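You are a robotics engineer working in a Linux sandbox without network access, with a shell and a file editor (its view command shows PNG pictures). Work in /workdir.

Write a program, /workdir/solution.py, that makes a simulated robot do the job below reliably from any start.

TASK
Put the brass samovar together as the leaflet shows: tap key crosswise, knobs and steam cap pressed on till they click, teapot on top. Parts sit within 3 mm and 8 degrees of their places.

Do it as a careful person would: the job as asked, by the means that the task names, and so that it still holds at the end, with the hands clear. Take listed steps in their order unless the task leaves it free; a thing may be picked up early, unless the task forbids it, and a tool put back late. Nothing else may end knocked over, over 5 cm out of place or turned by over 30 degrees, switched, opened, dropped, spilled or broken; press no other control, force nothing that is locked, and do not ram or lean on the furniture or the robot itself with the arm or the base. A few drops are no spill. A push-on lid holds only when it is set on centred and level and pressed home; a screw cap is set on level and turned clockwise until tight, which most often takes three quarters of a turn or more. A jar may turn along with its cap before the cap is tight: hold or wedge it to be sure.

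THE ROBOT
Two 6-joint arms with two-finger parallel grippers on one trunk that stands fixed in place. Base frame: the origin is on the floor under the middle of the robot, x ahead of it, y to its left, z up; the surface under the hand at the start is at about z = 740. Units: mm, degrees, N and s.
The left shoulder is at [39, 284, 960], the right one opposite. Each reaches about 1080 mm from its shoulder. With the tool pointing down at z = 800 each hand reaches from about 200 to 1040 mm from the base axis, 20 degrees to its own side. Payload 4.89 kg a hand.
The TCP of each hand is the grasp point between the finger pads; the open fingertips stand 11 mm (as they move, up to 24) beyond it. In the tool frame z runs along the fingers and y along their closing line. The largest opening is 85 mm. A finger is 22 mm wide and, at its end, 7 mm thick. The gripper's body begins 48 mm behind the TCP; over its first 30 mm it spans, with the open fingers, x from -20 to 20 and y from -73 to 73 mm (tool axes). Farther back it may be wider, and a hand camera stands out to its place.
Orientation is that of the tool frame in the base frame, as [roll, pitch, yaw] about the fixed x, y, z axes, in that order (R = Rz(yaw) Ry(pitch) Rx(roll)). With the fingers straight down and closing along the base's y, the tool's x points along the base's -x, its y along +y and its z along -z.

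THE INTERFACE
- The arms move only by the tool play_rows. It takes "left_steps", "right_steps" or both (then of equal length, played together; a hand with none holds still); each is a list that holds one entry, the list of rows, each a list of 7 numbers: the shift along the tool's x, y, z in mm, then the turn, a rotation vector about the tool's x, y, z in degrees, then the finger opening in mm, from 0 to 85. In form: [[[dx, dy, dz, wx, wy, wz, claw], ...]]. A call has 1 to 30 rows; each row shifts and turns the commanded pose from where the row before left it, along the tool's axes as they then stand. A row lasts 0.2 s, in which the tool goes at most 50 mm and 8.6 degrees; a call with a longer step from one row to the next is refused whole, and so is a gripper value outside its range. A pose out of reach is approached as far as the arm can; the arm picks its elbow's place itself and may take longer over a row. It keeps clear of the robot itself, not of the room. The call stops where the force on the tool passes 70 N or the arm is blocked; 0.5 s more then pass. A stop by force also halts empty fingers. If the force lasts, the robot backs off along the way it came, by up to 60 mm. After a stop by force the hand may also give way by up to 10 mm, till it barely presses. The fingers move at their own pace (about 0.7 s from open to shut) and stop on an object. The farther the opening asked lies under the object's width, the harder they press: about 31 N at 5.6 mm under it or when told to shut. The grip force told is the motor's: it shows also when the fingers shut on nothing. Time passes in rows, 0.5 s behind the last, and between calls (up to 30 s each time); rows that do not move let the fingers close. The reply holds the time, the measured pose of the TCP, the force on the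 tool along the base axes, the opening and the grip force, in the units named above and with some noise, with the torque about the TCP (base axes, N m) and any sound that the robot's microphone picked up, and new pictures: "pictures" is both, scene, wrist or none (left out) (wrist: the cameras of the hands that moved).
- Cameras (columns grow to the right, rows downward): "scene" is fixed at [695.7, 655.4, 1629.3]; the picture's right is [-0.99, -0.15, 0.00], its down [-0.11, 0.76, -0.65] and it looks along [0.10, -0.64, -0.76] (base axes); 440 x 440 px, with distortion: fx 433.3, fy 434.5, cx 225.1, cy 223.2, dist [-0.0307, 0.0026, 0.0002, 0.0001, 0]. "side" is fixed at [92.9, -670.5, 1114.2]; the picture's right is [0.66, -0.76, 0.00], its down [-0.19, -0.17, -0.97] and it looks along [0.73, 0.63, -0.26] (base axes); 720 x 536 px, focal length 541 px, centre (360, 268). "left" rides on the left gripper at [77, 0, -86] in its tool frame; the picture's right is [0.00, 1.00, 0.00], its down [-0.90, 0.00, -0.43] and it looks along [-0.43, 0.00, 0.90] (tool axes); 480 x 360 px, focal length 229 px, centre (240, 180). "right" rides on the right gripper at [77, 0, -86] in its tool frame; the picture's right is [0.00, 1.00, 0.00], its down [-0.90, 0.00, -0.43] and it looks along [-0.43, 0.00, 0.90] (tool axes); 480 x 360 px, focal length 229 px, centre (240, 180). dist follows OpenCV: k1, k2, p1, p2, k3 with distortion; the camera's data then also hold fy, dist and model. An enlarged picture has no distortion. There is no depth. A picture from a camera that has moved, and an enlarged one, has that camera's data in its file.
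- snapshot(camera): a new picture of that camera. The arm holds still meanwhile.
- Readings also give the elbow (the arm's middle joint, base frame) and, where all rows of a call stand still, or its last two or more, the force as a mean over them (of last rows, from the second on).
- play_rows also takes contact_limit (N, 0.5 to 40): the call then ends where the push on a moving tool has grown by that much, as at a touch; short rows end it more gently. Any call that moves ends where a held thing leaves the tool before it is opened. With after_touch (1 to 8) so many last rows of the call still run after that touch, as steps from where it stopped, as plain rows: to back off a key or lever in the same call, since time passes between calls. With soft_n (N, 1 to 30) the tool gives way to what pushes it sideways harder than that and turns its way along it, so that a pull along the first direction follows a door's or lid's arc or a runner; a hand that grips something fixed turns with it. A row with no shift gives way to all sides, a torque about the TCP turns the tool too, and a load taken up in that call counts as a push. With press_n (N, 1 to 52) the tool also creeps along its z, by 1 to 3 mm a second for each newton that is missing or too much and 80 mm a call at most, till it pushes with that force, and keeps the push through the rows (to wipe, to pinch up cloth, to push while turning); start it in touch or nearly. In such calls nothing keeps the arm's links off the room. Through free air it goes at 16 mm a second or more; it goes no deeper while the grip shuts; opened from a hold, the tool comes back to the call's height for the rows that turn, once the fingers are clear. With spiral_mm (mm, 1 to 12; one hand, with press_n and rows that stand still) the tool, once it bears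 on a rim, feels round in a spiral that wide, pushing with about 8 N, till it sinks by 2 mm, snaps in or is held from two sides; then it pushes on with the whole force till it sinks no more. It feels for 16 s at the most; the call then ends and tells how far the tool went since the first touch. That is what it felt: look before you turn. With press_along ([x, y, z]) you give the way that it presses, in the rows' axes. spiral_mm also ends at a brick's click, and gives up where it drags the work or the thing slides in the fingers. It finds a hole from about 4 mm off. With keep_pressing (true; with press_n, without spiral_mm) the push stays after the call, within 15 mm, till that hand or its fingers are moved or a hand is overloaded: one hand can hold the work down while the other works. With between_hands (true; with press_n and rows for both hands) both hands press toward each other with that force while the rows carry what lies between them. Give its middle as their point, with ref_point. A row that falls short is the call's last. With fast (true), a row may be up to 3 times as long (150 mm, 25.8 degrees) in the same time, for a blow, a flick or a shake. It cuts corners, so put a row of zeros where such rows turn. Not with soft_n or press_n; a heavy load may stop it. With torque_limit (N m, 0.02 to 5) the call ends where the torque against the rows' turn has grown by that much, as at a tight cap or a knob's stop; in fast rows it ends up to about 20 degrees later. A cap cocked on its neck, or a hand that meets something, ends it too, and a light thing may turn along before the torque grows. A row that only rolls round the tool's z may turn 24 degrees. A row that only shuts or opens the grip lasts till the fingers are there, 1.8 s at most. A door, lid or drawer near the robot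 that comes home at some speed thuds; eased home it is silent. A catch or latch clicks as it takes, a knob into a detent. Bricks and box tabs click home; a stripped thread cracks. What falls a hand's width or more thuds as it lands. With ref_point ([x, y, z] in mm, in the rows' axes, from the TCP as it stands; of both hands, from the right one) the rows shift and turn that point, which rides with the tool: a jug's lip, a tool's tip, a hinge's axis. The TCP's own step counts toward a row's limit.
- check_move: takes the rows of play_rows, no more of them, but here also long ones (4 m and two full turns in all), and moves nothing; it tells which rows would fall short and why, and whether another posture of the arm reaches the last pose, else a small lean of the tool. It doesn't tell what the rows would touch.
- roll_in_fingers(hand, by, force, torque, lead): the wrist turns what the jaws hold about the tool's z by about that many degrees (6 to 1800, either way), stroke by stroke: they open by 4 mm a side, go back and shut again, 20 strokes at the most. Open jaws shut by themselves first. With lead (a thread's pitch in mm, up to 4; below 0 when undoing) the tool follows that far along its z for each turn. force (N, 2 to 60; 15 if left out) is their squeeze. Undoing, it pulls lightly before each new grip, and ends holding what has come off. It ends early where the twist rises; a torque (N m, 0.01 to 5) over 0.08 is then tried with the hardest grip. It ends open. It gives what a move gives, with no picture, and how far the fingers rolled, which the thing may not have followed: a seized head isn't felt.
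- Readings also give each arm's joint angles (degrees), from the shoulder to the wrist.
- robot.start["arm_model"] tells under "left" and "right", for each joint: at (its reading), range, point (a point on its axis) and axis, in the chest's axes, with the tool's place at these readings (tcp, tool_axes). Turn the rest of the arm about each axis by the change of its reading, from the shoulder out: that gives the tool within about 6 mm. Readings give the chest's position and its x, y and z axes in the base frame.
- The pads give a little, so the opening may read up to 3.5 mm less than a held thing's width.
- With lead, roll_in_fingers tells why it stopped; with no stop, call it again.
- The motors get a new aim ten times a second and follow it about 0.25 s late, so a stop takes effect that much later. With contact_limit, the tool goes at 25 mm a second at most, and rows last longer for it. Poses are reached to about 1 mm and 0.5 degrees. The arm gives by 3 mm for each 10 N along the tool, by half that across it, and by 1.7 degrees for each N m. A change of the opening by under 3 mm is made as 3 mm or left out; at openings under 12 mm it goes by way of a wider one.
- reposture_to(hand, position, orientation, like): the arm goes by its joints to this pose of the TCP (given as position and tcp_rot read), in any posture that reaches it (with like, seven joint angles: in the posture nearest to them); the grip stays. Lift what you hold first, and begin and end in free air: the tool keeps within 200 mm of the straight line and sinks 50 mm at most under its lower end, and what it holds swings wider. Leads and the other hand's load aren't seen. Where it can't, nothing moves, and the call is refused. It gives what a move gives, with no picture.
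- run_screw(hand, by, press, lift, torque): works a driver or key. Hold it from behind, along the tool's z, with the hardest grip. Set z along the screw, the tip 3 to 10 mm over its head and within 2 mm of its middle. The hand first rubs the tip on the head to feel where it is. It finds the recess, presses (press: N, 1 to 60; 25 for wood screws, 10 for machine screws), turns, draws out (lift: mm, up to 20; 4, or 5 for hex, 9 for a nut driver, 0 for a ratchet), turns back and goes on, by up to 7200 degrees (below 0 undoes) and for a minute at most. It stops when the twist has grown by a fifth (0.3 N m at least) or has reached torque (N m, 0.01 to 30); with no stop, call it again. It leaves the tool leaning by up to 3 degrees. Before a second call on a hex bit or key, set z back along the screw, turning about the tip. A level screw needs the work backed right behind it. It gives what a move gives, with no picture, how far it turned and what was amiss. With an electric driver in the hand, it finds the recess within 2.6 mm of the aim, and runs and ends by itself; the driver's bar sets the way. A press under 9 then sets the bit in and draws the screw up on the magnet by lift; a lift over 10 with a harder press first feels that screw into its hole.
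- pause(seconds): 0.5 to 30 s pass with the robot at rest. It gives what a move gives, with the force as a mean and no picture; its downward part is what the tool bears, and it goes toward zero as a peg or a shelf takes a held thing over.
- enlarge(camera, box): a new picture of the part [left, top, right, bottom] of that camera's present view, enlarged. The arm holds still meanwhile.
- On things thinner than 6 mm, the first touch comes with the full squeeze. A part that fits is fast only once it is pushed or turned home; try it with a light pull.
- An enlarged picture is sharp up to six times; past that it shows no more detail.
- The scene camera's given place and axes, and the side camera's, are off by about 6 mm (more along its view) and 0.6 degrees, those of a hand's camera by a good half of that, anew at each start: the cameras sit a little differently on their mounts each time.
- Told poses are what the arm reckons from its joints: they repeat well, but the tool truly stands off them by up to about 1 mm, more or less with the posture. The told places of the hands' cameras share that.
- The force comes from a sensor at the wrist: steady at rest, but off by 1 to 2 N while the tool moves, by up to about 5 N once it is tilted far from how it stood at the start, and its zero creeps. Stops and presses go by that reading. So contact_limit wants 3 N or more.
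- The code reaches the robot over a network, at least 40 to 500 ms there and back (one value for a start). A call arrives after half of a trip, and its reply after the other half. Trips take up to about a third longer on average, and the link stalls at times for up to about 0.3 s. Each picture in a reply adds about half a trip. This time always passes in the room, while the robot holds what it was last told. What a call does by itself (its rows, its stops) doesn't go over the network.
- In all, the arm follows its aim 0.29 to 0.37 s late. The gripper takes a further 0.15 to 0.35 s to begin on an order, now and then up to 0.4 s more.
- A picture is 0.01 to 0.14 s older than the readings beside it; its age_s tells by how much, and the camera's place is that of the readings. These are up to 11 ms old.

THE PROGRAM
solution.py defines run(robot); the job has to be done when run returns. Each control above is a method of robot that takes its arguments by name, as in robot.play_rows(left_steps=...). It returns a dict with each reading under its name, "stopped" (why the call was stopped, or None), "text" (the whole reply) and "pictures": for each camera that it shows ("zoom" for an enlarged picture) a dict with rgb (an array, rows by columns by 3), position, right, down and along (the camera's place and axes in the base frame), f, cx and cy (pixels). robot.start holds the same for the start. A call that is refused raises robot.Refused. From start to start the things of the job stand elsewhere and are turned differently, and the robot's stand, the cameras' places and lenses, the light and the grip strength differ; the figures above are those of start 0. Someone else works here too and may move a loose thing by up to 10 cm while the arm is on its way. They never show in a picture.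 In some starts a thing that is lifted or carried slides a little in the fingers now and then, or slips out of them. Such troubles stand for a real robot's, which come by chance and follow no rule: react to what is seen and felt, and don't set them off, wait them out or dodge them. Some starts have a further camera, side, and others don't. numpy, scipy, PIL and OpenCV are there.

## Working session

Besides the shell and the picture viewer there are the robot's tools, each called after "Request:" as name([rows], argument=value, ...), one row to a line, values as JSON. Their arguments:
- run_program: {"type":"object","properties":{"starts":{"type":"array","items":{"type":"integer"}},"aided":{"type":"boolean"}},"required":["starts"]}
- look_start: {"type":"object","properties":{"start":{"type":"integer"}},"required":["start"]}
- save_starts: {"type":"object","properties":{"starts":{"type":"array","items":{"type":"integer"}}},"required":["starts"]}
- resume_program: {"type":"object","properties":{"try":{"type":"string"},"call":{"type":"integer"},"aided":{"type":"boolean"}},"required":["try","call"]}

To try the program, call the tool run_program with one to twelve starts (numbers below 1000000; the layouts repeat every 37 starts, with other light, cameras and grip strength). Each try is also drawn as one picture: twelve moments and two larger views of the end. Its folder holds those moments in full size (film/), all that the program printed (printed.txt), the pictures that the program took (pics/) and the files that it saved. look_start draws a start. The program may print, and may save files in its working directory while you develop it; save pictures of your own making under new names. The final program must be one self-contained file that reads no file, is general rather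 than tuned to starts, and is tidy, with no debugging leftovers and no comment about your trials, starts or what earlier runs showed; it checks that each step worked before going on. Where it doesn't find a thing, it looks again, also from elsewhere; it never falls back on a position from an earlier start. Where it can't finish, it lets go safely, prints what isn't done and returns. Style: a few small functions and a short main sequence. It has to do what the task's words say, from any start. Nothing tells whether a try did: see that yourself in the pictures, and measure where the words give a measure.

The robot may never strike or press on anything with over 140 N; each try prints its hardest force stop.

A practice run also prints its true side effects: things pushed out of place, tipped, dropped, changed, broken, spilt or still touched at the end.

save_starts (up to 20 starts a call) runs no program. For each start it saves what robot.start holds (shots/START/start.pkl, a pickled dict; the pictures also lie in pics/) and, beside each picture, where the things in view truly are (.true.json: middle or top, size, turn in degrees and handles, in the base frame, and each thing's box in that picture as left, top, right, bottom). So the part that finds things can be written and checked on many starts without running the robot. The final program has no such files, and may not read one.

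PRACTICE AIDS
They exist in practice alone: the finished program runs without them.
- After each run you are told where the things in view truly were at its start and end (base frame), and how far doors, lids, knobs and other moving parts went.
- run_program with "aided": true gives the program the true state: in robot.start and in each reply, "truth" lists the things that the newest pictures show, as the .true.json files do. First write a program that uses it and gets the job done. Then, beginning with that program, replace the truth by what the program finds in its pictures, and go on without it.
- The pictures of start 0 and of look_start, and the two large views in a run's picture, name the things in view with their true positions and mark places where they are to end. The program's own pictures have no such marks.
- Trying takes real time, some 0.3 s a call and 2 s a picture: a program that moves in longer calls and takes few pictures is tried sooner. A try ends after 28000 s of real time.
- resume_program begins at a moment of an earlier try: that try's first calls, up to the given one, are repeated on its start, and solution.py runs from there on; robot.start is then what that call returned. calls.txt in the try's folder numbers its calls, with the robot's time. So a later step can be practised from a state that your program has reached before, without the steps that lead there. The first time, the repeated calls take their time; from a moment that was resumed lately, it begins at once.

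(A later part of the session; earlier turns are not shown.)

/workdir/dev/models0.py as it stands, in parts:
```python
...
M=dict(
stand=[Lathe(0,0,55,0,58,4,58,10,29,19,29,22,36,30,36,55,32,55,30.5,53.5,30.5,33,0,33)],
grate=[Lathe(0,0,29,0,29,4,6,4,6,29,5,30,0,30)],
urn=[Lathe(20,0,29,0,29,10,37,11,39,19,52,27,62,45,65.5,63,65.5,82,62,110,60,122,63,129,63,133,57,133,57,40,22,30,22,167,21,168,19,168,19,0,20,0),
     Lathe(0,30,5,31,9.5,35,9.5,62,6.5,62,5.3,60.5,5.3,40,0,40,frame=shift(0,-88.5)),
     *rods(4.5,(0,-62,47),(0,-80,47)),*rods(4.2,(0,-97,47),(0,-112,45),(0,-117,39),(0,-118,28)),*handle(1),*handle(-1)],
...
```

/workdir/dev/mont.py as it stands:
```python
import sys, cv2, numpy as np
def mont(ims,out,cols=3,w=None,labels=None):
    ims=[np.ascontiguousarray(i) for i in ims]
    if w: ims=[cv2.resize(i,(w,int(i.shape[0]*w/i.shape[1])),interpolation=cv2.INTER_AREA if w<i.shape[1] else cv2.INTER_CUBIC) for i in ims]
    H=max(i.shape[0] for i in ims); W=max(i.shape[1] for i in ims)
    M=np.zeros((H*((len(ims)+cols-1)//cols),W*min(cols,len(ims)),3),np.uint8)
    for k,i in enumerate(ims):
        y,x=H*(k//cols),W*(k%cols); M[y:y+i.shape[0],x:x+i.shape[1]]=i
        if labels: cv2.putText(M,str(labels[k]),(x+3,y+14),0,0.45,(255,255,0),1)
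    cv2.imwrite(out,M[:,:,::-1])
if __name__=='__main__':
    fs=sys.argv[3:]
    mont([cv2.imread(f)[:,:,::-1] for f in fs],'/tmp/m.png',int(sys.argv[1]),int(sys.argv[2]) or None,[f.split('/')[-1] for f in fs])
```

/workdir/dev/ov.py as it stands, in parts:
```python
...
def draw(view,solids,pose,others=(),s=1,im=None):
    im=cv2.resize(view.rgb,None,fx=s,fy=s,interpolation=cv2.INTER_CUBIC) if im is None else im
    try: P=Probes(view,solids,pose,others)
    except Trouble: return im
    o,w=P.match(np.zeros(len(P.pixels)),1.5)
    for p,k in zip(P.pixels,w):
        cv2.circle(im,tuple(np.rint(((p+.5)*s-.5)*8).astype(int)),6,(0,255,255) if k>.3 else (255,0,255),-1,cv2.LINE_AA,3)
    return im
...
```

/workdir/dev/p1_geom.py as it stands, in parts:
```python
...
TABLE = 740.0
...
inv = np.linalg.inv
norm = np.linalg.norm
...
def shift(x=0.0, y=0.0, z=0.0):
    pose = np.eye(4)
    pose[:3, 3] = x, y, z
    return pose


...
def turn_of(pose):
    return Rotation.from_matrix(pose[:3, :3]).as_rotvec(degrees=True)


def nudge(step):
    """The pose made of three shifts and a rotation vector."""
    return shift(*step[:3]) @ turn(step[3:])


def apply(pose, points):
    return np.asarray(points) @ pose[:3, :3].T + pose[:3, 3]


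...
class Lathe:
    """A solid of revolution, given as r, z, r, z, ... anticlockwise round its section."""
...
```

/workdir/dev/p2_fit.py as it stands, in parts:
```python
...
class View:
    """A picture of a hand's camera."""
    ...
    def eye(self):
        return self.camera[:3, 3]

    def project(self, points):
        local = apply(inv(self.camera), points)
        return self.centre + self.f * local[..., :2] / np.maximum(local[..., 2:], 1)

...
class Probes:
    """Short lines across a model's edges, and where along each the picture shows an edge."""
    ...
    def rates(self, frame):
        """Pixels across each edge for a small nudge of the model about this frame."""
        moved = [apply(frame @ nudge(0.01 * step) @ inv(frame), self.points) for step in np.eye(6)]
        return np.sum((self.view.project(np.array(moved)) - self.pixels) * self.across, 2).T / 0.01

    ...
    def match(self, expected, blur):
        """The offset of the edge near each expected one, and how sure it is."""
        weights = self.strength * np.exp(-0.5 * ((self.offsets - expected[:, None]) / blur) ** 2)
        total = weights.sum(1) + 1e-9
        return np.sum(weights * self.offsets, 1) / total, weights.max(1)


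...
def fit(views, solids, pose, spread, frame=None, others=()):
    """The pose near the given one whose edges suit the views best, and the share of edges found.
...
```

```bash
cd /workdir/dev; cat > ba.py <<'EOF'
from ov import *
import scipy.sparse as sp, scipy.sparse.linalg as spl, copy, os
def mkview(e,mount,fs=1.0,dT=np.eye(4)):
    return View(dict(rgb=e['rgb'],f=e['f']*fs,cx=e['c'][0]+.5,cy=e['c'][1]+.5),e['T']@dT,mount,e['gap'])
def load(runs):
    L=[]
    for r in runs:
        for e in pickle.load(open(f'/workdir/runs/{r}/log.pkl','rb')):
            e['run']=r; L.append(e)
    return L
def bundle(L,M,state=None,iters=(3,2,2,1.5,1.5,1.5),free_model=True,vs=.25,zs=.15):
    if state is None:
        mounts={(e['run'],e['side']):e['mount'] for e in L}; poses={(e['run'],e['i']):e['P'] for e in L}
        state=dict(mounts=mounts,poses=poses,dT=[np.zeros(6) for e in L],fs=1.0,first=True)
    mounts,poses=state['mounts'],state['poses']
    for it,blur in enumerate(iters):
        idx={}; n=[0]; pri=[]; pm=[]
        def var(key,sig,mean=None):
            if key not in idx:
                idx[key]=np.arange(n[0],n[0]+len(sig)); n[0]+=len(sig); pri.extend(sig); pm.extend(np.zeros(len(sig)) if mean is None else mean)
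            return idx[key]
        rows=[]; sup=[]
        for k,e in enumerate(L):
            S=M[e['n']]; P=poses[e['run'],e['i']]; v=mkview(e,mounts[e['run'],e['side']],state['fs'],nudge(state['dT'][k]))
            Q=P
            try:
                if state['first']: Q,s=fit([v],S,P,np.array([2.5,2.5,2.5,0,0,1.0]))
                pr=Probes(v,S,Q)
            except Trouble: continue
            off,w=pr.match(np.zeros(len(pr.points)),blur); sup.append((e['n'],w.mean()))
            off=off+np.sum((pr.pixels-v.project(apply(P@inv(Q),pr.points)))*pr.across,1)
            ly=P[2,2]<.5
            cols=[];J=[]
            zt=0 if ly else TABLE-P[2,3]
            cols.append(var(('p',e['run'],e['i']),[9,9,3 if ly else zs,3 if ly else .01,3 if ly else .01,5],[0,0,zt,0,0,0])); J.append(pr.rates(shift(*P[:3,3])))
            cols.append(var(('m',e['run'],e['side']),[5,5,5,1,1,1])); J.append(-pr.rates(v.camera))
            cols.append(var(('t',k),[vs]*3+[.04]*3,-state['dT'][k])); J.append(-pr.rates(v.tool))
            cols.append(var('f',[.01 if free_model else 1e-6])); J.append(np.sum((pr.pixels-v.centre)*pr.across,1)[:,None])
            if free_model:
                loc=apply(inv(Q),pr.points); G=pr.rates(Q)[:,:3]; done=np.zeros(len(loc),bool)
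                for si,s in enumerate(S):
                    if not isinstance(s,Lathe): continue
                    l=apply(inv(s.frame),loc); rz=np.c_[np.hypot(l[:,0],l[:,1]),l[:,2]]
                    t=np.clip(np.sum((rz[:,None]-s.corners[:-1])*s.sides,2)/np.sum(s.sides**2,1),0,1)
                    d=norm(rz[:,None]-s.corners[:-1]-t[...,None]*s.sides,axis=2); j=d.argmin(1); on=(d.min(1)<1e-3)&~done; done|=on
                    t=t[np.arange(len(j)),j]; Gl=G@s.frame[:3,:3]
                    gr=np.sum(Gl[:,:2]*l[:,:2],1)/np.maximum(rz[:,0],1e-6); gz=Gl[:,2]
                    A=np.zeros((len(loc),len(s.corners),2)); ar=np.arange(len(j))
                    for jj,ww in ((j,1-t),(j+1,t)):
                        A[ar,jj,0]+=ww*gr*on; A[ar,jj,1]+=ww*gz*on
                    rod=len(s.corners)==4
                    sig=np.full(s.corners.shape,.25 if not rod else 1e-4); sig[s.corners[:,0]==0,0]=1e-4
                    if si==0: sig[s.corners[:,1]==0,1]=1e-4
                    cols.append(var(('c',e['n'],si),list(sig.ravel()))); J.append(A.reshape(len(loc),-1))
                    if si: cols.append(var(('o',e['n'],si),[.3]*3)); J.append(G*on[:,None])
            rows.append((np.concatenate(cols),np.hstack(J),off,w))
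        N=n[0]; H=np.diag(1/np.array(pri)**2); b=np.array(pm)/np.array(pri)**2
        for c,J,o,w in rows:
            H[np.ix_(c,c)]+=.1*J.T*w@J; b[c]+=.1*J.T*w@o
        x=np.linalg.solve(H,b); state['first']=False
        for key,c in idx.items():
            d=x[c]
            if key=='f': state['fs']*=1+d[0]
            elif key[0]=='p': F=shift(*poses[key[1:]][:3,3]); poses[key[1:]]=F@nudge(d)@inv(F)@poses[key[1:]]
            elif key[0]=='m': mounts[key[1:]]=mounts[key[1:]]@nudge(d)
            elif key[0]=='t': state['dT'][key[1]]=state['dT'][key[1]]+d
            elif key[0]=='c': s=M[key[1]][key[2]]; M[key[1]][key[2]]=Lathe(*(s.corners+d.reshape(-1,2)).ravel(),frame=s.frame)
            elif key[0]=='o': s=M[key[1]][key[2]]; s.frame=shift(*d)@s.frame
        print(it,'fs %.4f'%state['fs'],{n:round(float(np.mean([w for m,w in sup if m==n])),2) for n in M if any(m==n for m,w in sup)},np.std(state['dT'],0),flush=True)
    return state
def show(M,names=None):
    for n in names or M:
        for si,s in enumerate(M[n]):
            if isinstance(s,Lathe) and len(s.corners)>4: print(n,si,s.frame[:3,3].round(1),' '.join('%.1f,%.1f'%tuple(c) for c in s.corners))
            elif isinstance(s,Lathe): print(n,si,s.frame[:3,3].round(1),apply(s.frame,[0,0,s.corners[-1,1]]).round(1),end='; ')
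if __name__=='__main__':
    L=[e for e in load(['006_start14','006_start19','006_start4','006_start9']) if e['n']!='pads']
    st=bundle(L,M,iters=(3,3,3,3,2,2,2,1.5,1.5))
    show(M)
    for k,m in st['mounts'].items(): print(k,m[:3,3],turn_of(inv([e['mount'] for e in L if (e['run'],e['side'])==k][0])@m))
    pickle.dump(st,open('st.pkl','wb'))
    ims=[]
    for n in M:
        ks=[k for k,e in enumerate(L) if e['n']==n]
        for k in ks[3::len(ks)//2][:2 if n in('key','urn','lid','teapot','stand') else 1]:
            e=L[k]; ims.append(draw(mkview(e,st['mounts'][e['run'],e['side']],st['fs'],nudge(st['dT'][k])),M[n],st['poses'][e['run'],e['i']]))
    mont(ims,'/tmp/m.png',4)
EOF
time python3 ba.py
```

```text
0 fs 0.9972 {'stand': 0.81, 'grate': 0.73, 'urn': 0.72, 'key': 0.54, 'lid': 0.8, 'knob': 0.25, 'cap': 0.83, 'crown': 0.78, 'teapot': 0.72, 'teapot_lid': 0.85, 'block': 0.96} [0.67 0.6  0.26 0.03 0.04 0.01]
1 fs 0.9948 {'stand': 0.78, 'grate': 0.68, 'urn': 0.79, 'key': 0.56, 'lid': 0.83, 'knob': 0.28, 'cap': 0.84, 'crown': 0.83, 'teapot': 0.73, 'teapot_lid': 0.83, 'block': 0.95} [0.6  0.55 0.2  0.03 0.03 0.01]
2 fs 0.9940 {'stand': 0.8, 'grate': 0.7, 'urn': 0.81, 'key': 0.57, 'lid': 0.83, 'knob': 0.29, 'cap': 0.84, 'crown': 0.85, 'teapot': 0.73, 'teapot_lid': 0.91, 'block': 0.95} [0.56 0.51 0.19 0.03 0.03 0.  ]
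3 fs 0.9938 {'stand': 0.8, 'grate': 0.72, 'urn': 0.82, 'key': 0.58, 'lid': 0.82, 'knob': 0.27, 'cap': 0.84, 'crown': 0.86, 'teapot': 0.73, 'teapot_lid': 0.93, 'block': 0.95} [0.53 0.48 0.18 0.03 0.03 0.  ]
4 fs 0.9957 {'stand': 0.75, 'grate': 0.71, 'urn': 0.78, 'key': 0.53, 'lid': 0.74, 'knob': 0.25, 'cap': 0.81, 'crown': 0.79, 'teapot': 0.67, 'teapot_lid': 0.9, 'block': 0.94} [0.49 0.44 0.16 0.03 0.03 0.  ]
5 fs 0.9965 {'stand': 0.77, 'grate': 0.72, 'urn': 0.79, 'key': 0.55, 'lid': 0.79, 'knob': 0.25, 'cap': 0.82, 'crown': 0.79, 'teapot': 0.69, 'teapot_lid': 0.88, 'block': 0.94} [0.45 0.41 0.15 0.02 0.02 0.  ]
6 fs 0.9968 {'stand': 0.78, 'grate': 0.73, 'urn': 0.79, 'key': 0.56, 'lid': 0.81, 'knob': 0.26, 'cap': 0.82, 'crown': 0.8, 'teapot': 0.69, 'teapot_lid': 0.91, 'block': 0.94} [0.42 0.38 0.14 0.02 0.02 0.  ]
7 fs 0.9975 {'stand': 0.76, 'grate': 0.7, 'urn': 0.76, 'key': 0.52, 'lid': 0.78, 'knob': 0.23, 'cap': 0.79, 'crown': 0.72, 'teapot': 0.66, 'teapot_lid': 0.88, 'block': 0.93} [0.38 0.35 0.13 0.02 0.02 0.  ]
8 fs 0.9978 {'stand': 0.77, 'grate': 0.7, 'urn': 0.77, 'key': 0.52, 'lid': 0.79, 'knob': 0.24, 'cap': 0.8, 'crown': 0.74, 'teapot': 0.66, 'teapot_lid': 0.88, 'block': 0.93} [0.35 0.33 0.12 0.02 0.02 0.  ]
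stand 0 [0. 0. 0.] -0.0,-0.0 55.4,-0.8 56.2,2.9 58.2,11.0 28.4,19.7 28.0,23.0 35.9,29.9 36.0,55.1 31.9,55.3 31.4,54.1 30.2,32.9 -0.0,33.0
grate 0 [0. 0. 0.] -0.0,0.0 28.9,-0.7 29.0,3.1 6.0,3.4 6.0,28.4 5.0,29.6 -0.0,30.0
urn 0 [0. 0. 0.] 20.0,0.0 28.7,0.1 29.0,10.0 36.9,11.0 39.0,19.0 51.8,27.8 61.4,44.8 64.8,62.9 65.6,81.7 61.7,110.0 59.6,121.1 63.9,129.1 64.2,130.0 57.9,130.0 58.1,39.4 23.0,29.4 22.4,167.7 21.0,168.1 19.2,168.2 19.0,0.0 20.0,0.0
urn 1 [ -0.1 -90.3  -2.5] 0.0,30.0 5.1,30.9 9.2,34.5 9.9,62.3 5.3,60.9 5.5,60.3 5.5,39.9 -0.0,40.0
urn 2 [ -0.2 -63.5  47.1] [ -0.2 -81.5  47.1]; urn 3 [  0.  -98.6  46.6] [   0.  -113.6   44.6]; urn 4 [  -0.  -112.2   45. ] [  -0.  -117.2   39. ]; urn 5 [   0.  -117.8   37.2] [   0.  -118.8   26.2]; urn 6 [ 88.2 -26.  111. ] [ 88.2  26.  111. ]; urn 7 [ 61.4 -19.3  98.9] [ 77.4 -19.3  98.9]; urn 8 [ 78.6 -20.1  99.1] [ 86.6 -20.1 107.1]; urn 9 [61.  19.4 98.3] [77.  19.4 98.3]; urn 10 [78.9 20.3 99.5] [ 86.9  20.3 107.5]; urn 11 [-88.2 -26.  111. ] [-88.2  26.  111. ]; urn 12 [-62.6 -19.4  98.8] [-78.6 -19.4  98.8]; urn 13 [-78.4 -20.1  99.1] [-86.4 -20.1 107.1]; urn 14 [-60.5  19.1  98.4] [-76.5  19.1  98.4]; urn 15 [-79.3  20.3  99.6] [-87.3  20.3 107.6]; key 0 [0. 0. 0.] -0.0,0.0 3.8,-0.5 5.0,2.9 4.4,18.9 7.7,18.9 8.5,23.2 2.8,24.7 2.5,37.6 -0.0,37.9
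key 1 [-9.  -0.  35.5] 4.0,0.1 4.9,-2.2 7.3,-2.1 8.5,0.0 7.1,2.1 5.2,2.1 3.8,0.0
key 2 [ 9.  -0.  35.5] 3.9,0.0 4.9,-2.2 7.3,-2.1 8.5,0.0 7.0,2.1 5.2,2.1 3.7,0.0
key 3 [ 0.  -0.  46.6] 4.0,0.1 4.9,-2.2 7.3,-2.2 8.5,0.0 7.1,2.1 5.2,2.1 3.7,0.1
lid 0 [0. 0. 0.] 53.0,0.0 55.0,0.0 56.0,1.0 56.0,6.0 62.6,4.9 63.9,10.2 27.8,8.8 28.5,27.3 23.8,27.4 24.2,7.5 53.0,6.0 53.0,0.0
lid 1 [-48.   -0.1  -0.3] -0.0,11.0 2.5,10.3 2.9,18.5 2.0,20.7 -0.0,19.8
lid 2 [48.1 -0.  -0.3] 0.0,11.0 2.6,10.4 2.9,18.3 1.9,20.6 -0.0,20.0
lid 3 [ 0.1 48.  -0.7] -0.0,11.0 4.3,10.9 4.0,19.1 3.3,21.0 -0.0,21.0
knob 0 [0. 0. 0.] 0.0,9.0 3.0,9.0 3.0,1.5 5.9,-0.6 6.5,-0.5 8.9,11.8 10.5,14.3 10.0,28.3 6.9,30.7 -0.0,30.8
cap 0 [0. 0. 0.] 0.0,10.0 4.6,10.0 4.8,1.0 5.9,-0.1 8.5,-0.1 8.4,18.1 4.0,21.9 1.8,26.1 -0.0,26.0
crown 0 [0. 0. 0.] 25.1,0.0 28.0,-0.3 27.5,18.7 37.2,32.8 37.1,32.8 34.5,32.9 25.1,17.9 15.9,17.8 15.8,17.9 23.5,16.0 23.7,1.2 25.0,-0.0
teapot 0 [0. 0. 0.] 0.0,-0.0 21.0,-0.2 22.2,4.1 36.0,22.1 40.0,35.1 37.5,46.9 30.1,56.0 23.5,60.2 24.1,66.0 19.9,66.0 19.0,7.4 -0.0,8.0
teapot 1 [36.3  0.3 26.2] [46.3  0.3 32.2]; teapot 2 [47.5  0.6 31.9] [51.5  0.6 46.9]; teapot 3 [51.2 -0.3 49.7] [54.2 -0.3 55.7]; teapot 4 [54.4 -0.4 56.3] [61.4 -0.4 62.3]; teapot 5 [-36.   -0.1  49.9] [-49.   -0.1  53.9]; teapot 6 [-49.4  -0.1  54.2] [-57.4  -0.1  52.2]; teapot 7 [-57.6  -0.1  51.4] [-60.6  -0.1  43.4]; teapot 8 [-60.2  -0.2  43.5] [-56.2  -0.2  35.5]; teapot 9 [-54.9  -0.1  35.5] [-37.9  -0.1  26.5]; teapot_lid 0 [0. 0. 0.] -0.0,0.0 16.8,0.5 18.7,1.9 18.5,7.5 24.5,6.2 25.1,8.9 7.4,15.9 8.0,26.9 4.0,31.0 -0.0,31.0
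('006_start14', 'left') [ 73.49  -0.06 -86.75] [-0.36 -0.01  0.21]
('006_start14', 'right') [ 77.56   0.36 -82.74] [-0.31 -0.3  -0.04]
('006_start19', 'left') [ 79.58   0.8  -90.72] [0.18 0.34 0.  ]
('006_start19', 'right') [ 76.56   1.12 -86.66] [ 0.03 -0.02 -0.08]
('006_start4', 'left') [ 74.12   2.68 -87.12] [-0.2  -0.05  0.16]
('006_start4', 'right') [ 80.42  -0.02 -90.39] [-0.36 -0.13 -0.19]
('006_start9', 'left') [ 80.24   3.33 -89.4 ] [0.29 0.23 0.03]
('006_start9', 'right') [ 77.37  -1.43 -84.84] [-0.36  0.46 -0.04]
real	1m3.048s
user	1m22.116s
sys	0m1.404s
```

View /tmp/m.png

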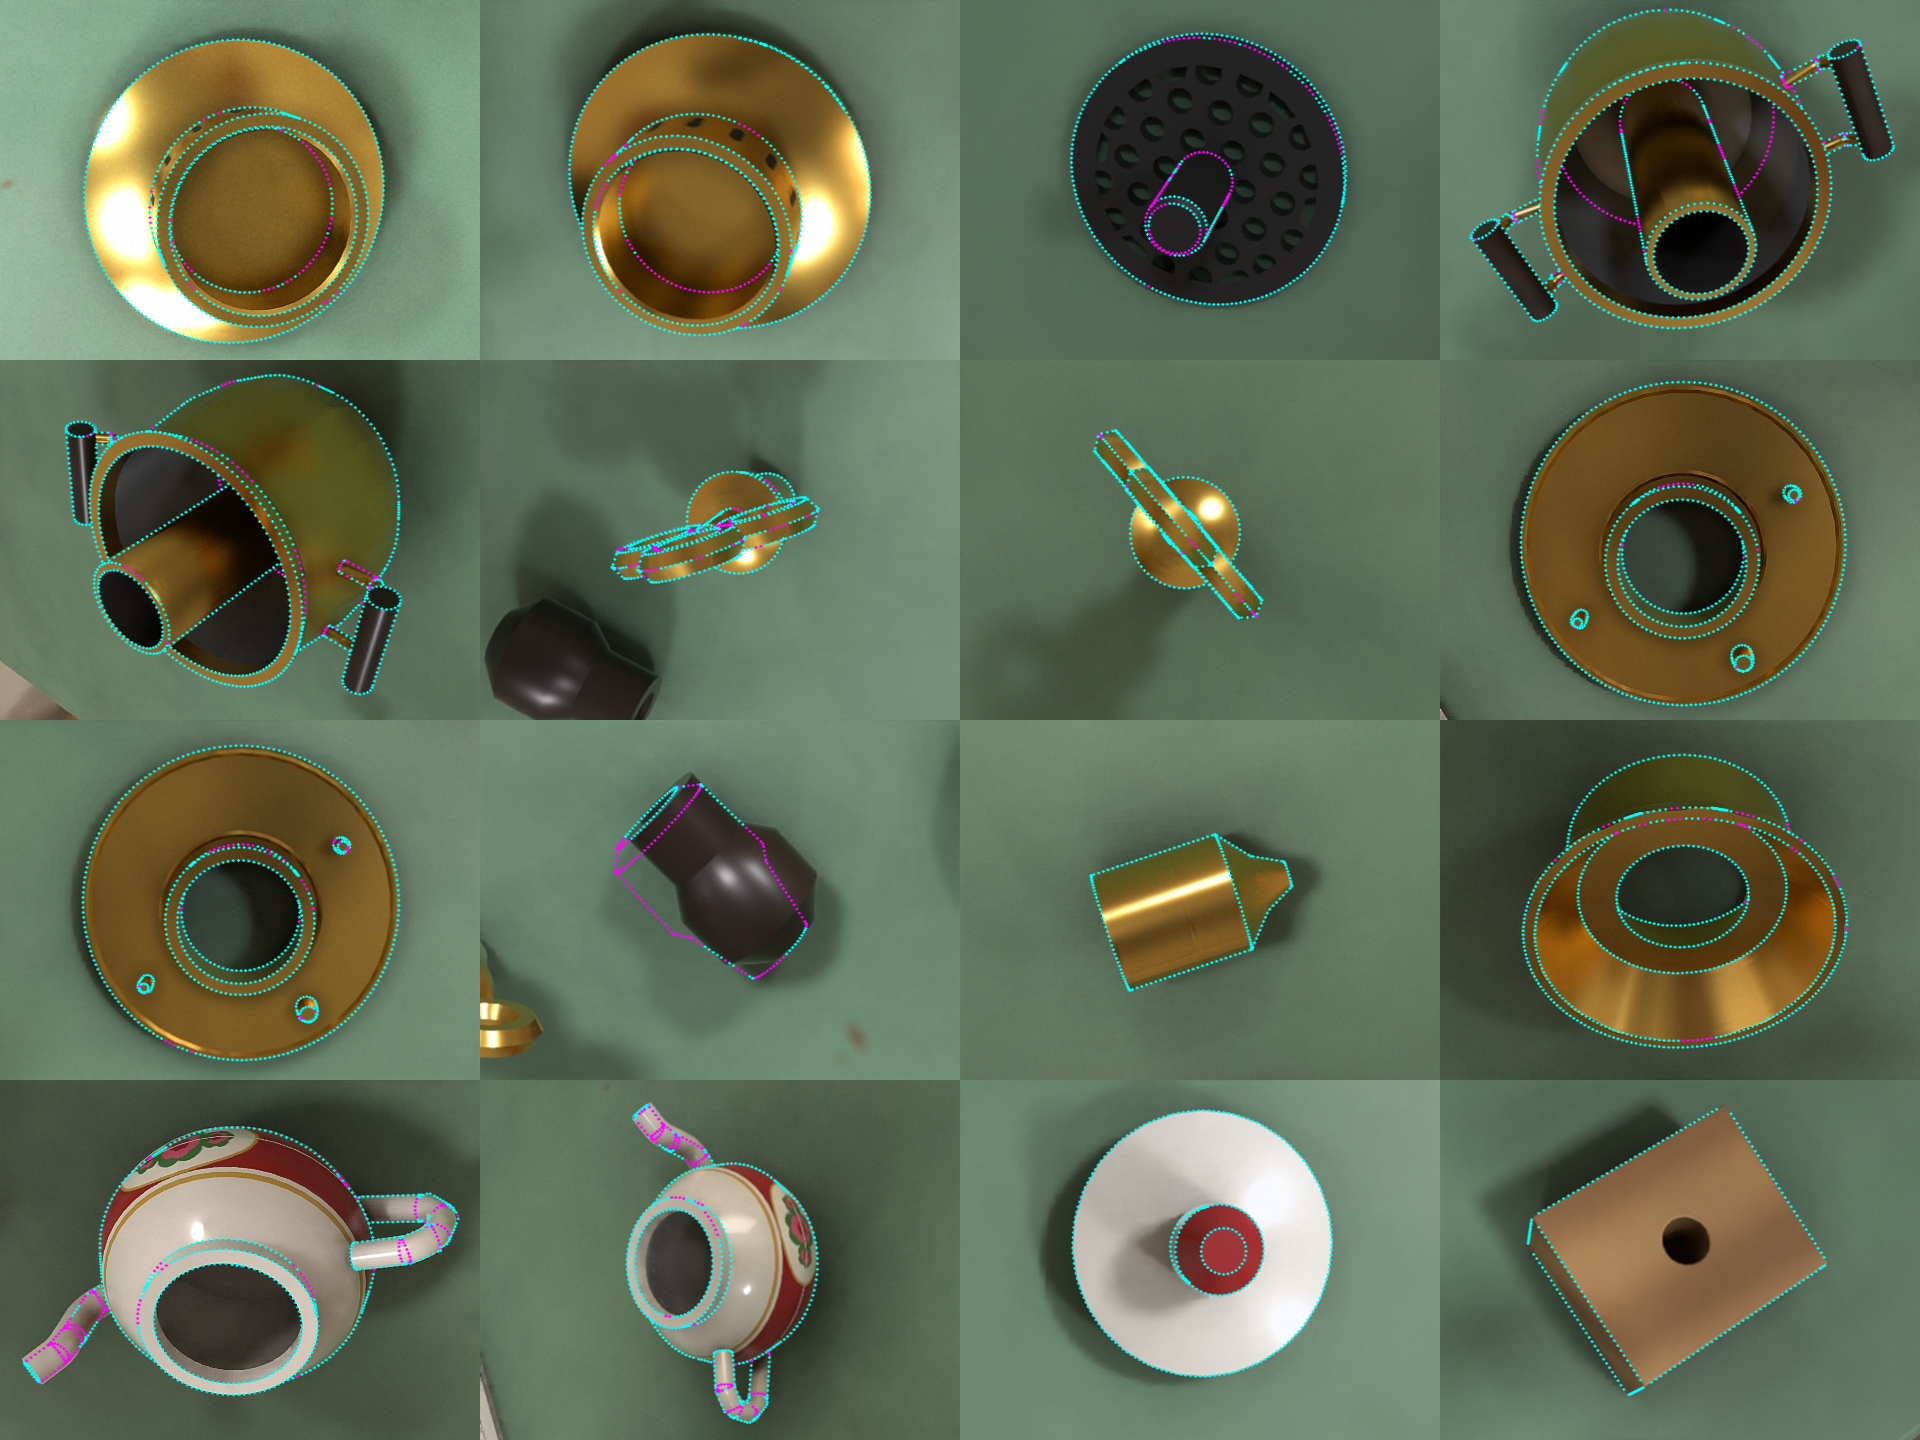

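```bash
cd /workdir/dev && ls -la && cat p1_geom.py && cat models0.py
```

```text
total 124
drwxr-xr-x 2 agent agent  4096 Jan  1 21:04 .
drwxr-xr-x 7 agent agent  4096 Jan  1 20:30 ..
-rw-r--r-- 1 agent agent  5551 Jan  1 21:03 ba.py
-rw-r--r-- 1 agent agent  1611 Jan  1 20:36 e1.py
-rw-r--r-- 1 agent agent  3188 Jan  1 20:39 e2.py
-rw-r--r-- 1 agent agent  2391 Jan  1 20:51 e3.py
-rw-r--r-- 1 agent agent  3119 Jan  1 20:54 e4.py
-rw-r--r-- 1 agent agent  3249 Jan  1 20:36 k0.py
-rw-r--r-- 1 agent agent   958 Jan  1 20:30 kin_test.py
-rw-r--r-- 1 agent agent   311 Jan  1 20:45 ml.py
-rw-r--r-- 1 agent agent  1721 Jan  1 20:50 models0.py
-rw-r--r-- 1 agent agent   803 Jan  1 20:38 mont.py
-rw-r--r-- 1 agent agent  1519 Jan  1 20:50 ov.py
-rw-r--r-- 1 agent agent  8631 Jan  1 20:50 p1_geom.py
-rw-r--r-- 1 agent agent  5629 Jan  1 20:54 p2_fit.py
-rw-r--r-- 1 agent agent  6331 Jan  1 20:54 p4_arm.py
-rw-r--r-- 1 agent agent  1985 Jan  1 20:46 rect.py
-rw-r--r-- 1 agent agent 32956 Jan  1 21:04 st.pkl
"""Assemble the brass samovar in the leaflet's order, with two arms and their hand cameras.

Units are mm, degrees and N. A pose is a 4 x 4 matrix in the base frame. A part's own frame has
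its origin in the middle of its foot and z along its axis; the urn's tap points along its -y.
"""
import itertools
from collections import namedtuple

import cv2
import numpy as np
from scipy.ndimage import gaussian_filter1d, maximum_filter1d
from scipy.spatial.transform import Rotation

TABLE = 740.0
X, Y, Z = np.eye(3)
inv = np.linalg.inv
norm = np.linalg.norm


class Trouble(Exception):
    """A step did not work out."""


# ---------------------------------------------------------------- poses

def shift(x=0.0, y=0.0, z=0.0):
    pose = np.eye(4)
    pose[:3, 3] = x, y, z
    return pose


def turn(vector):
    pose = np.eye(4)
    pose[:3, :3] = cv2.Rodrigues(np.radians(np.asarray(vector, float)))[0]
    return pose


def turn_of(pose):
    return Rotation.from_matrix(pose[:3, :3]).as_rotvec(degrees=True)


def nudge(step):
    """The pose made of three shifts and a rotation vector."""
    return shift(*step[:3]) @ turn(step[3:])


def apply(pose, points):
    return np.asarray(points) @ pose[:3, :3].T + pose[:3, 3]


def bearing(vector):
    return np.degrees(np.arctan2(vector[1], vector[0]))


def angle_between(a, b):
    return np.degrees(np.arctan2(norm(np.cross(a, b)), np.dot(a, b)))


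def swing(a, b):
    """The shortest rotation vector that takes direction a to direction b."""
    axis = np.cross(a, b)
    return angle_between(a, b) * (axis / norm(axis) if norm(axis) > 1e-9 else X)


# ---------------------------------------------------------------- solids

def ring(radius, height, angles):
    return np.stack(np.broadcast_arrays(radius * np.cos(angles), radius * np.sin(angles), height), -1)


class Lathe:
    """A solid of revolution, given as r, z, r, z, ... anticlockwise round its section."""

    def __init__(self, *profile, frame=np.eye(4)):
        self.frame = frame
        self.corners = np.reshape(profile, (-1, 2)).astype(float)
        self.sides = np.diff(self.corners, axis=0)
        self.normals = self.sides[:, ::-1] * (1, -1) / norm(self.sides, axis=1)[:, None]

    def skin(self, spacing):
        points = []
        for corner, side in zip(self.corners, self.sides):
            for share in np.linspace(0, 1, int(norm(side) / spacing) + 1, endpoint=False):
                r, z = corner + share * side
                points.append(ring(r, z, np.linspace(0, 2 * np.pi, int(6.3 * r / spacing) + 4, endpoint=False)))
        return np.vstack(points)

    def edges(self, eye, spacing):
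        """Points, tangents and outward directions along the creases and contours seen from eye."""
        found = []
        for (r, z), before, after in zip(self.corners[1:], self.normals, np.roll(self.normals, -1, 0)):
            if r > 0:
                angles = np.linspace(0, 2 * np.pi, int(6.3 * r / spacing) + 8, endpoint=False)
                points = ring(r, z, angles)
                facing = [np.sum(ring(*normal, angles) * (eye - points), 1) > 0 for normal in (before, after)]
                sharp = before @ after < 0.8
                keep = facing[0] | facing[1] if sharp else facing[0] ^ facing[1]
                found.append(np.stack([points, ring(1, 0, angles + np.pi / 2), ring(*before + after, angles)], 1)[keep])
        for (r, z), side, normal in zip(self.corners, self.sides, self.normals):
            cosine = (r - normal[1] * (eye[2] - z) / normal[0]) / (norm(eye[:2]) + 1e-9) if normal[0] > 0 else 2
            if abs(cosine) < 1:
                count = int(norm(side) / spacing) + 1
                along = (r, z) + (np.arange(count)[:, None] + 0.5) / count * side
                for angle in np.arctan2(eye[1], eye[0]) + np.arccos(cosine) * np.array([-1, 1]):
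                    angles = np.full(count, angle)
                    found.append(np.stack([ring(*along.T, angles), ring(*side, angles), ring(*normal, angles)], 1))
        return np.vstack(found)

    def hides(self, points, eye):
        """Which of the lines from the points to eye pass through the solid."""
        ray = eye - points
        rise = np.where(np.abs(ray[:, 2:]) < 1e-3, 1e-3, ray[:, 2:])
        first, slope = (self.corners[:-1, 1] - points[:, 2:]) / rise, self.sides[:, 1] / rise
        flat = np.sum(ray[:, :2] ** 2, 1)[:, None]
        mixed = np.sum(ray[:, :2] * points[:, :2], 1)[:, None]
        own = np.sum(points[:, :2] ** 2, 1)[:, None]
        r, dr = self.corners[:-1, 0], self.sides[:, 0]
        a = flat * slope ** 2 - dr ** 2 + 1e-12
        b = (flat * first + mixed) * slope - r * dr
        square = b * b - a * (own + (2 * mixed + flat * first) * first - r * r)
        root, hit = np.sqrt(np.abs(square)), False
        for share in (-b - root) / a, (-b + root) / a:
            hit = hit | (square > 0) & (np.abs(share - 0.5) < 0.5) & (np.abs(first + share * slope - 0.5) < 0.5)
        return hit.any(1)


class Block:
    """A box between two corners."""

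    def __init__(self, low, high, frame=np.eye(4)):
        self.frame = frame @ shift(*np.add(low, high) / 2)
        self.half = np.abs(np.subtract(high, low)) / 2

    def skin(self, spacing):
        grid = np.meshgrid(*[np.linspace(-h, h, int(2 * h / spacing) + 2) for h in self.half])
        points = np.stack(grid, -1).reshape(-1, 3)
        return points[self.distance(points) > -1e-6]

    def edges(self, eye, spacing):
        found = []
        for axis, signs in itertools.product(range(3), itertools.product((-1, 1), repeat=2)):
            out, tangent = np.insert(signs, axis, 0), np.eye(3)[axis]
            along = np.arange(2 - self.half[axis], self.half[axis] - 2, spacing)
            found += [[out * self.half + a * tangent, tangent, out] for a in along]
        return np.array(found)

    def hides(self, points, eye):
        ray = eye - points + 1e-9
        middle, half = -points / ray, self.half / np.abs(ray)
        return np.maximum((middle - half).max(1), 0) < np.minimum((middle + half).min(1), 1)

    def distance(self, points):
        over = np.abs(points) - self.half
        return norm(np.maximum(over, 0), axis=1) + np.minimum(over.max(1), 0)


def rods(radius, *joints):
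    """Round bars from joint to joint."""
    return [Lathe(0, 0, radius, 0, radius, norm(b - a), 0, norm(b - a), frame=shift(*a) @ turn(swing(Z, b - a)))
            for a, b in itertools.pairwise(np.array(joints, float))]


def hidden(bodies, points, eye):
    """Which points are hidden from eye by the bodies, each a pair of solids and their pose."""
    result = np.zeros(len(points), bool)
    for solids, pose in bodies:
        for solid in solids:
            local = inv(pose @ solid.frame)
            result[~result] = solid.hides(apply(local, points[~result]), apply(local, eye))
    return result


def outline(solids, pose, eye, spacing, others):
    """Points and tangents, in the base frame, of the edges of the solids that eye can see."""
    edges = []
    for solid in solids:
        frame = pose @ solid.frame
        edges.append(solid.edges(apply(inv(frame), eye), spacing) @ frame[:3, :3].T)
        edges[-1][:, 0] += frame[:3, 3]
    points, tangents, out = np.vstack(edges).transpose(1, 0, 2)
    lifted = points + 0.2 * out / norm(out, axis=1)[:, None]
    seen = ~hidden([(solids, pose), *others], lifted, eye)
    return points[seen], tangents[seen]


def finger_tip(gap):
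    """How far the fingertips stand beyond the TCP at this opening."""
    return np.sqrt(57.15 ** 2 - (gap / 2 - 5.5) ** 2) - 32.6


def bar(a, b, width, thickness):
    """A link of the gripper between two points (y, z)."""
    a, b = np.array([0, *a]), np.array([0, *b])
    return Block((-width, -thickness, -thickness), (width, thickness, norm(b - a) + thickness),
                 shift(*a) @ turn(swing(Z, b - a)))


def gripper(gap):
    """The hand as boxes in the tool's frame; the first two are the finger pads."""
    tip, y = finger_tip(gap), gap / 2
    knuckle = 57 + 0.13 * gap, tip - 85 - 0.1 * gap
    sides = [[Block((-11, s * y, tip - 37.5), (11, s * (y + 7), tip)),
              Block((-7.5, s * y, tip - 45), (7.5, s * (y + 13.5), tip - 6.5)),
              bar((s * (y + 7.5), tip - 44), (s * 13, -76), 19.5, 6),
              bar((s * (y + 25), tip - 50), (s * knuckle[0], knuckle[1]), 13.5, 6.5)] for s in (-1, 1)]
    return [*itertools.chain(*zip(*sides)), Block((-20, -22, -100), (20, 22, -48)),
            Block((-22, -68, -100), (22, 68, -65)), Block((-40, -40, -200), (40, 40, -98)),
            Block((38, -18, -124), (97, 18, -80))]
def key_ring(x, z):
    return Lathe(4, 0, 5.1, -2, 7.3, -2, 8.4, 0, 7.3, 2, 5.1, 2, 4, 0, frame=shift(x, 0, z) @ turn(90 * X))
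def handle(s):
    return rods(7, (s*88,-26,112),(s*88,26,112))+[r for y in (-21,21) for r in rods(2.8,(s*62,y,99),(s*78,y,99),(s*86,y,107))]
def pin(x,y,r,top):
    return Lathe(0,11,r,11,r,top-1.5,r-1,top,0,top,frame=shift(x,y))
M=dict(
stand=[Lathe(0,0,55,0,58,4,58,10,29,19,29,22,36,30,36,55,32,55,30.5,53.5,30.5,33,0,33)],
grate=[Lathe(0,0,29,0,29,4,6,4,6,29,5,30,0,30)],
urn=[Lathe(20,0,29,0,29,10,37,11,39,19,52,27,62,45,65.5,63,65.5,82,62,110,60,122,63,129,63,133,57,133,57,40,22,30,22,167,21,168,19,168,19,0,20,0),
     Lathe(0,30,5,31,9.5,35,9.5,62,6.5,62,5.3,60.5,5.3,40,0,40,frame=shift(0,-88.5)),
     *rods(4.5,(0,-62,47),(0,-80,47)),*rods(4.2,(0,-97,47),(0,-112,45),(0,-117,39),(0,-118,28)),*handle(1),*handle(-1)],
key=[Lathe(0,0,2.5,0,5,5,5,20,8.7,20,8.7,23,2.8,25,2.8,38,0,38),key_ring(-9,37),key_ring(9,37),key_ring(0,47.3)],
lid=[Lathe(53,0,55,0,56,1,56,6,62.5,6,62.5,11,27.5,11,27.5,27,23,27,23,6,53,6,53,0),pin(-46.5,0,2.75,20),pin(46.5,0,2.75,20),pin(0,46.5,4.3,21)],
knob=[Lathe(0,9,3,9,3,1,4,0,7.4,0,7.4,11,10.8,15.5,10.8,26,5.5,31,0,31)],
cap=[Lathe(0,10,4.6,10,4.6,1,5.6,0,8.4,0,8.4,18,3.5,22,2,26,0,26)],
crown=[Lathe(25,0,27.5,0,27.5,18.5,37,32,36.5,33,34.5,33,25,19,16,19,16,16,23.5,16,23.5,1.5,25,0)],
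teapot=[Lathe(0,0,20.5,0,21,5,34,23,38.5,35,36.5,48,30,56,23,61,23,66,19.5,66,19.5,8,0,8),
        *rods(3.6,(36,0,29),(46,0,35),(50,0,50),(53,0,56),(60,0,62)),*rods(3.6,(-35,0,50),(-48,0,54),(-56,0,52),(-59,0,44),(-55,0,36),(-38,0,27))],
teapot_lid=[Lathe(0,0,17,0,18.5,2,18.5,7.5,25,7.5,25,9.5,8,15,8,26,4,31,0,31)],
block=[Block((-30,-25,0),(30,25,26))],
)
```

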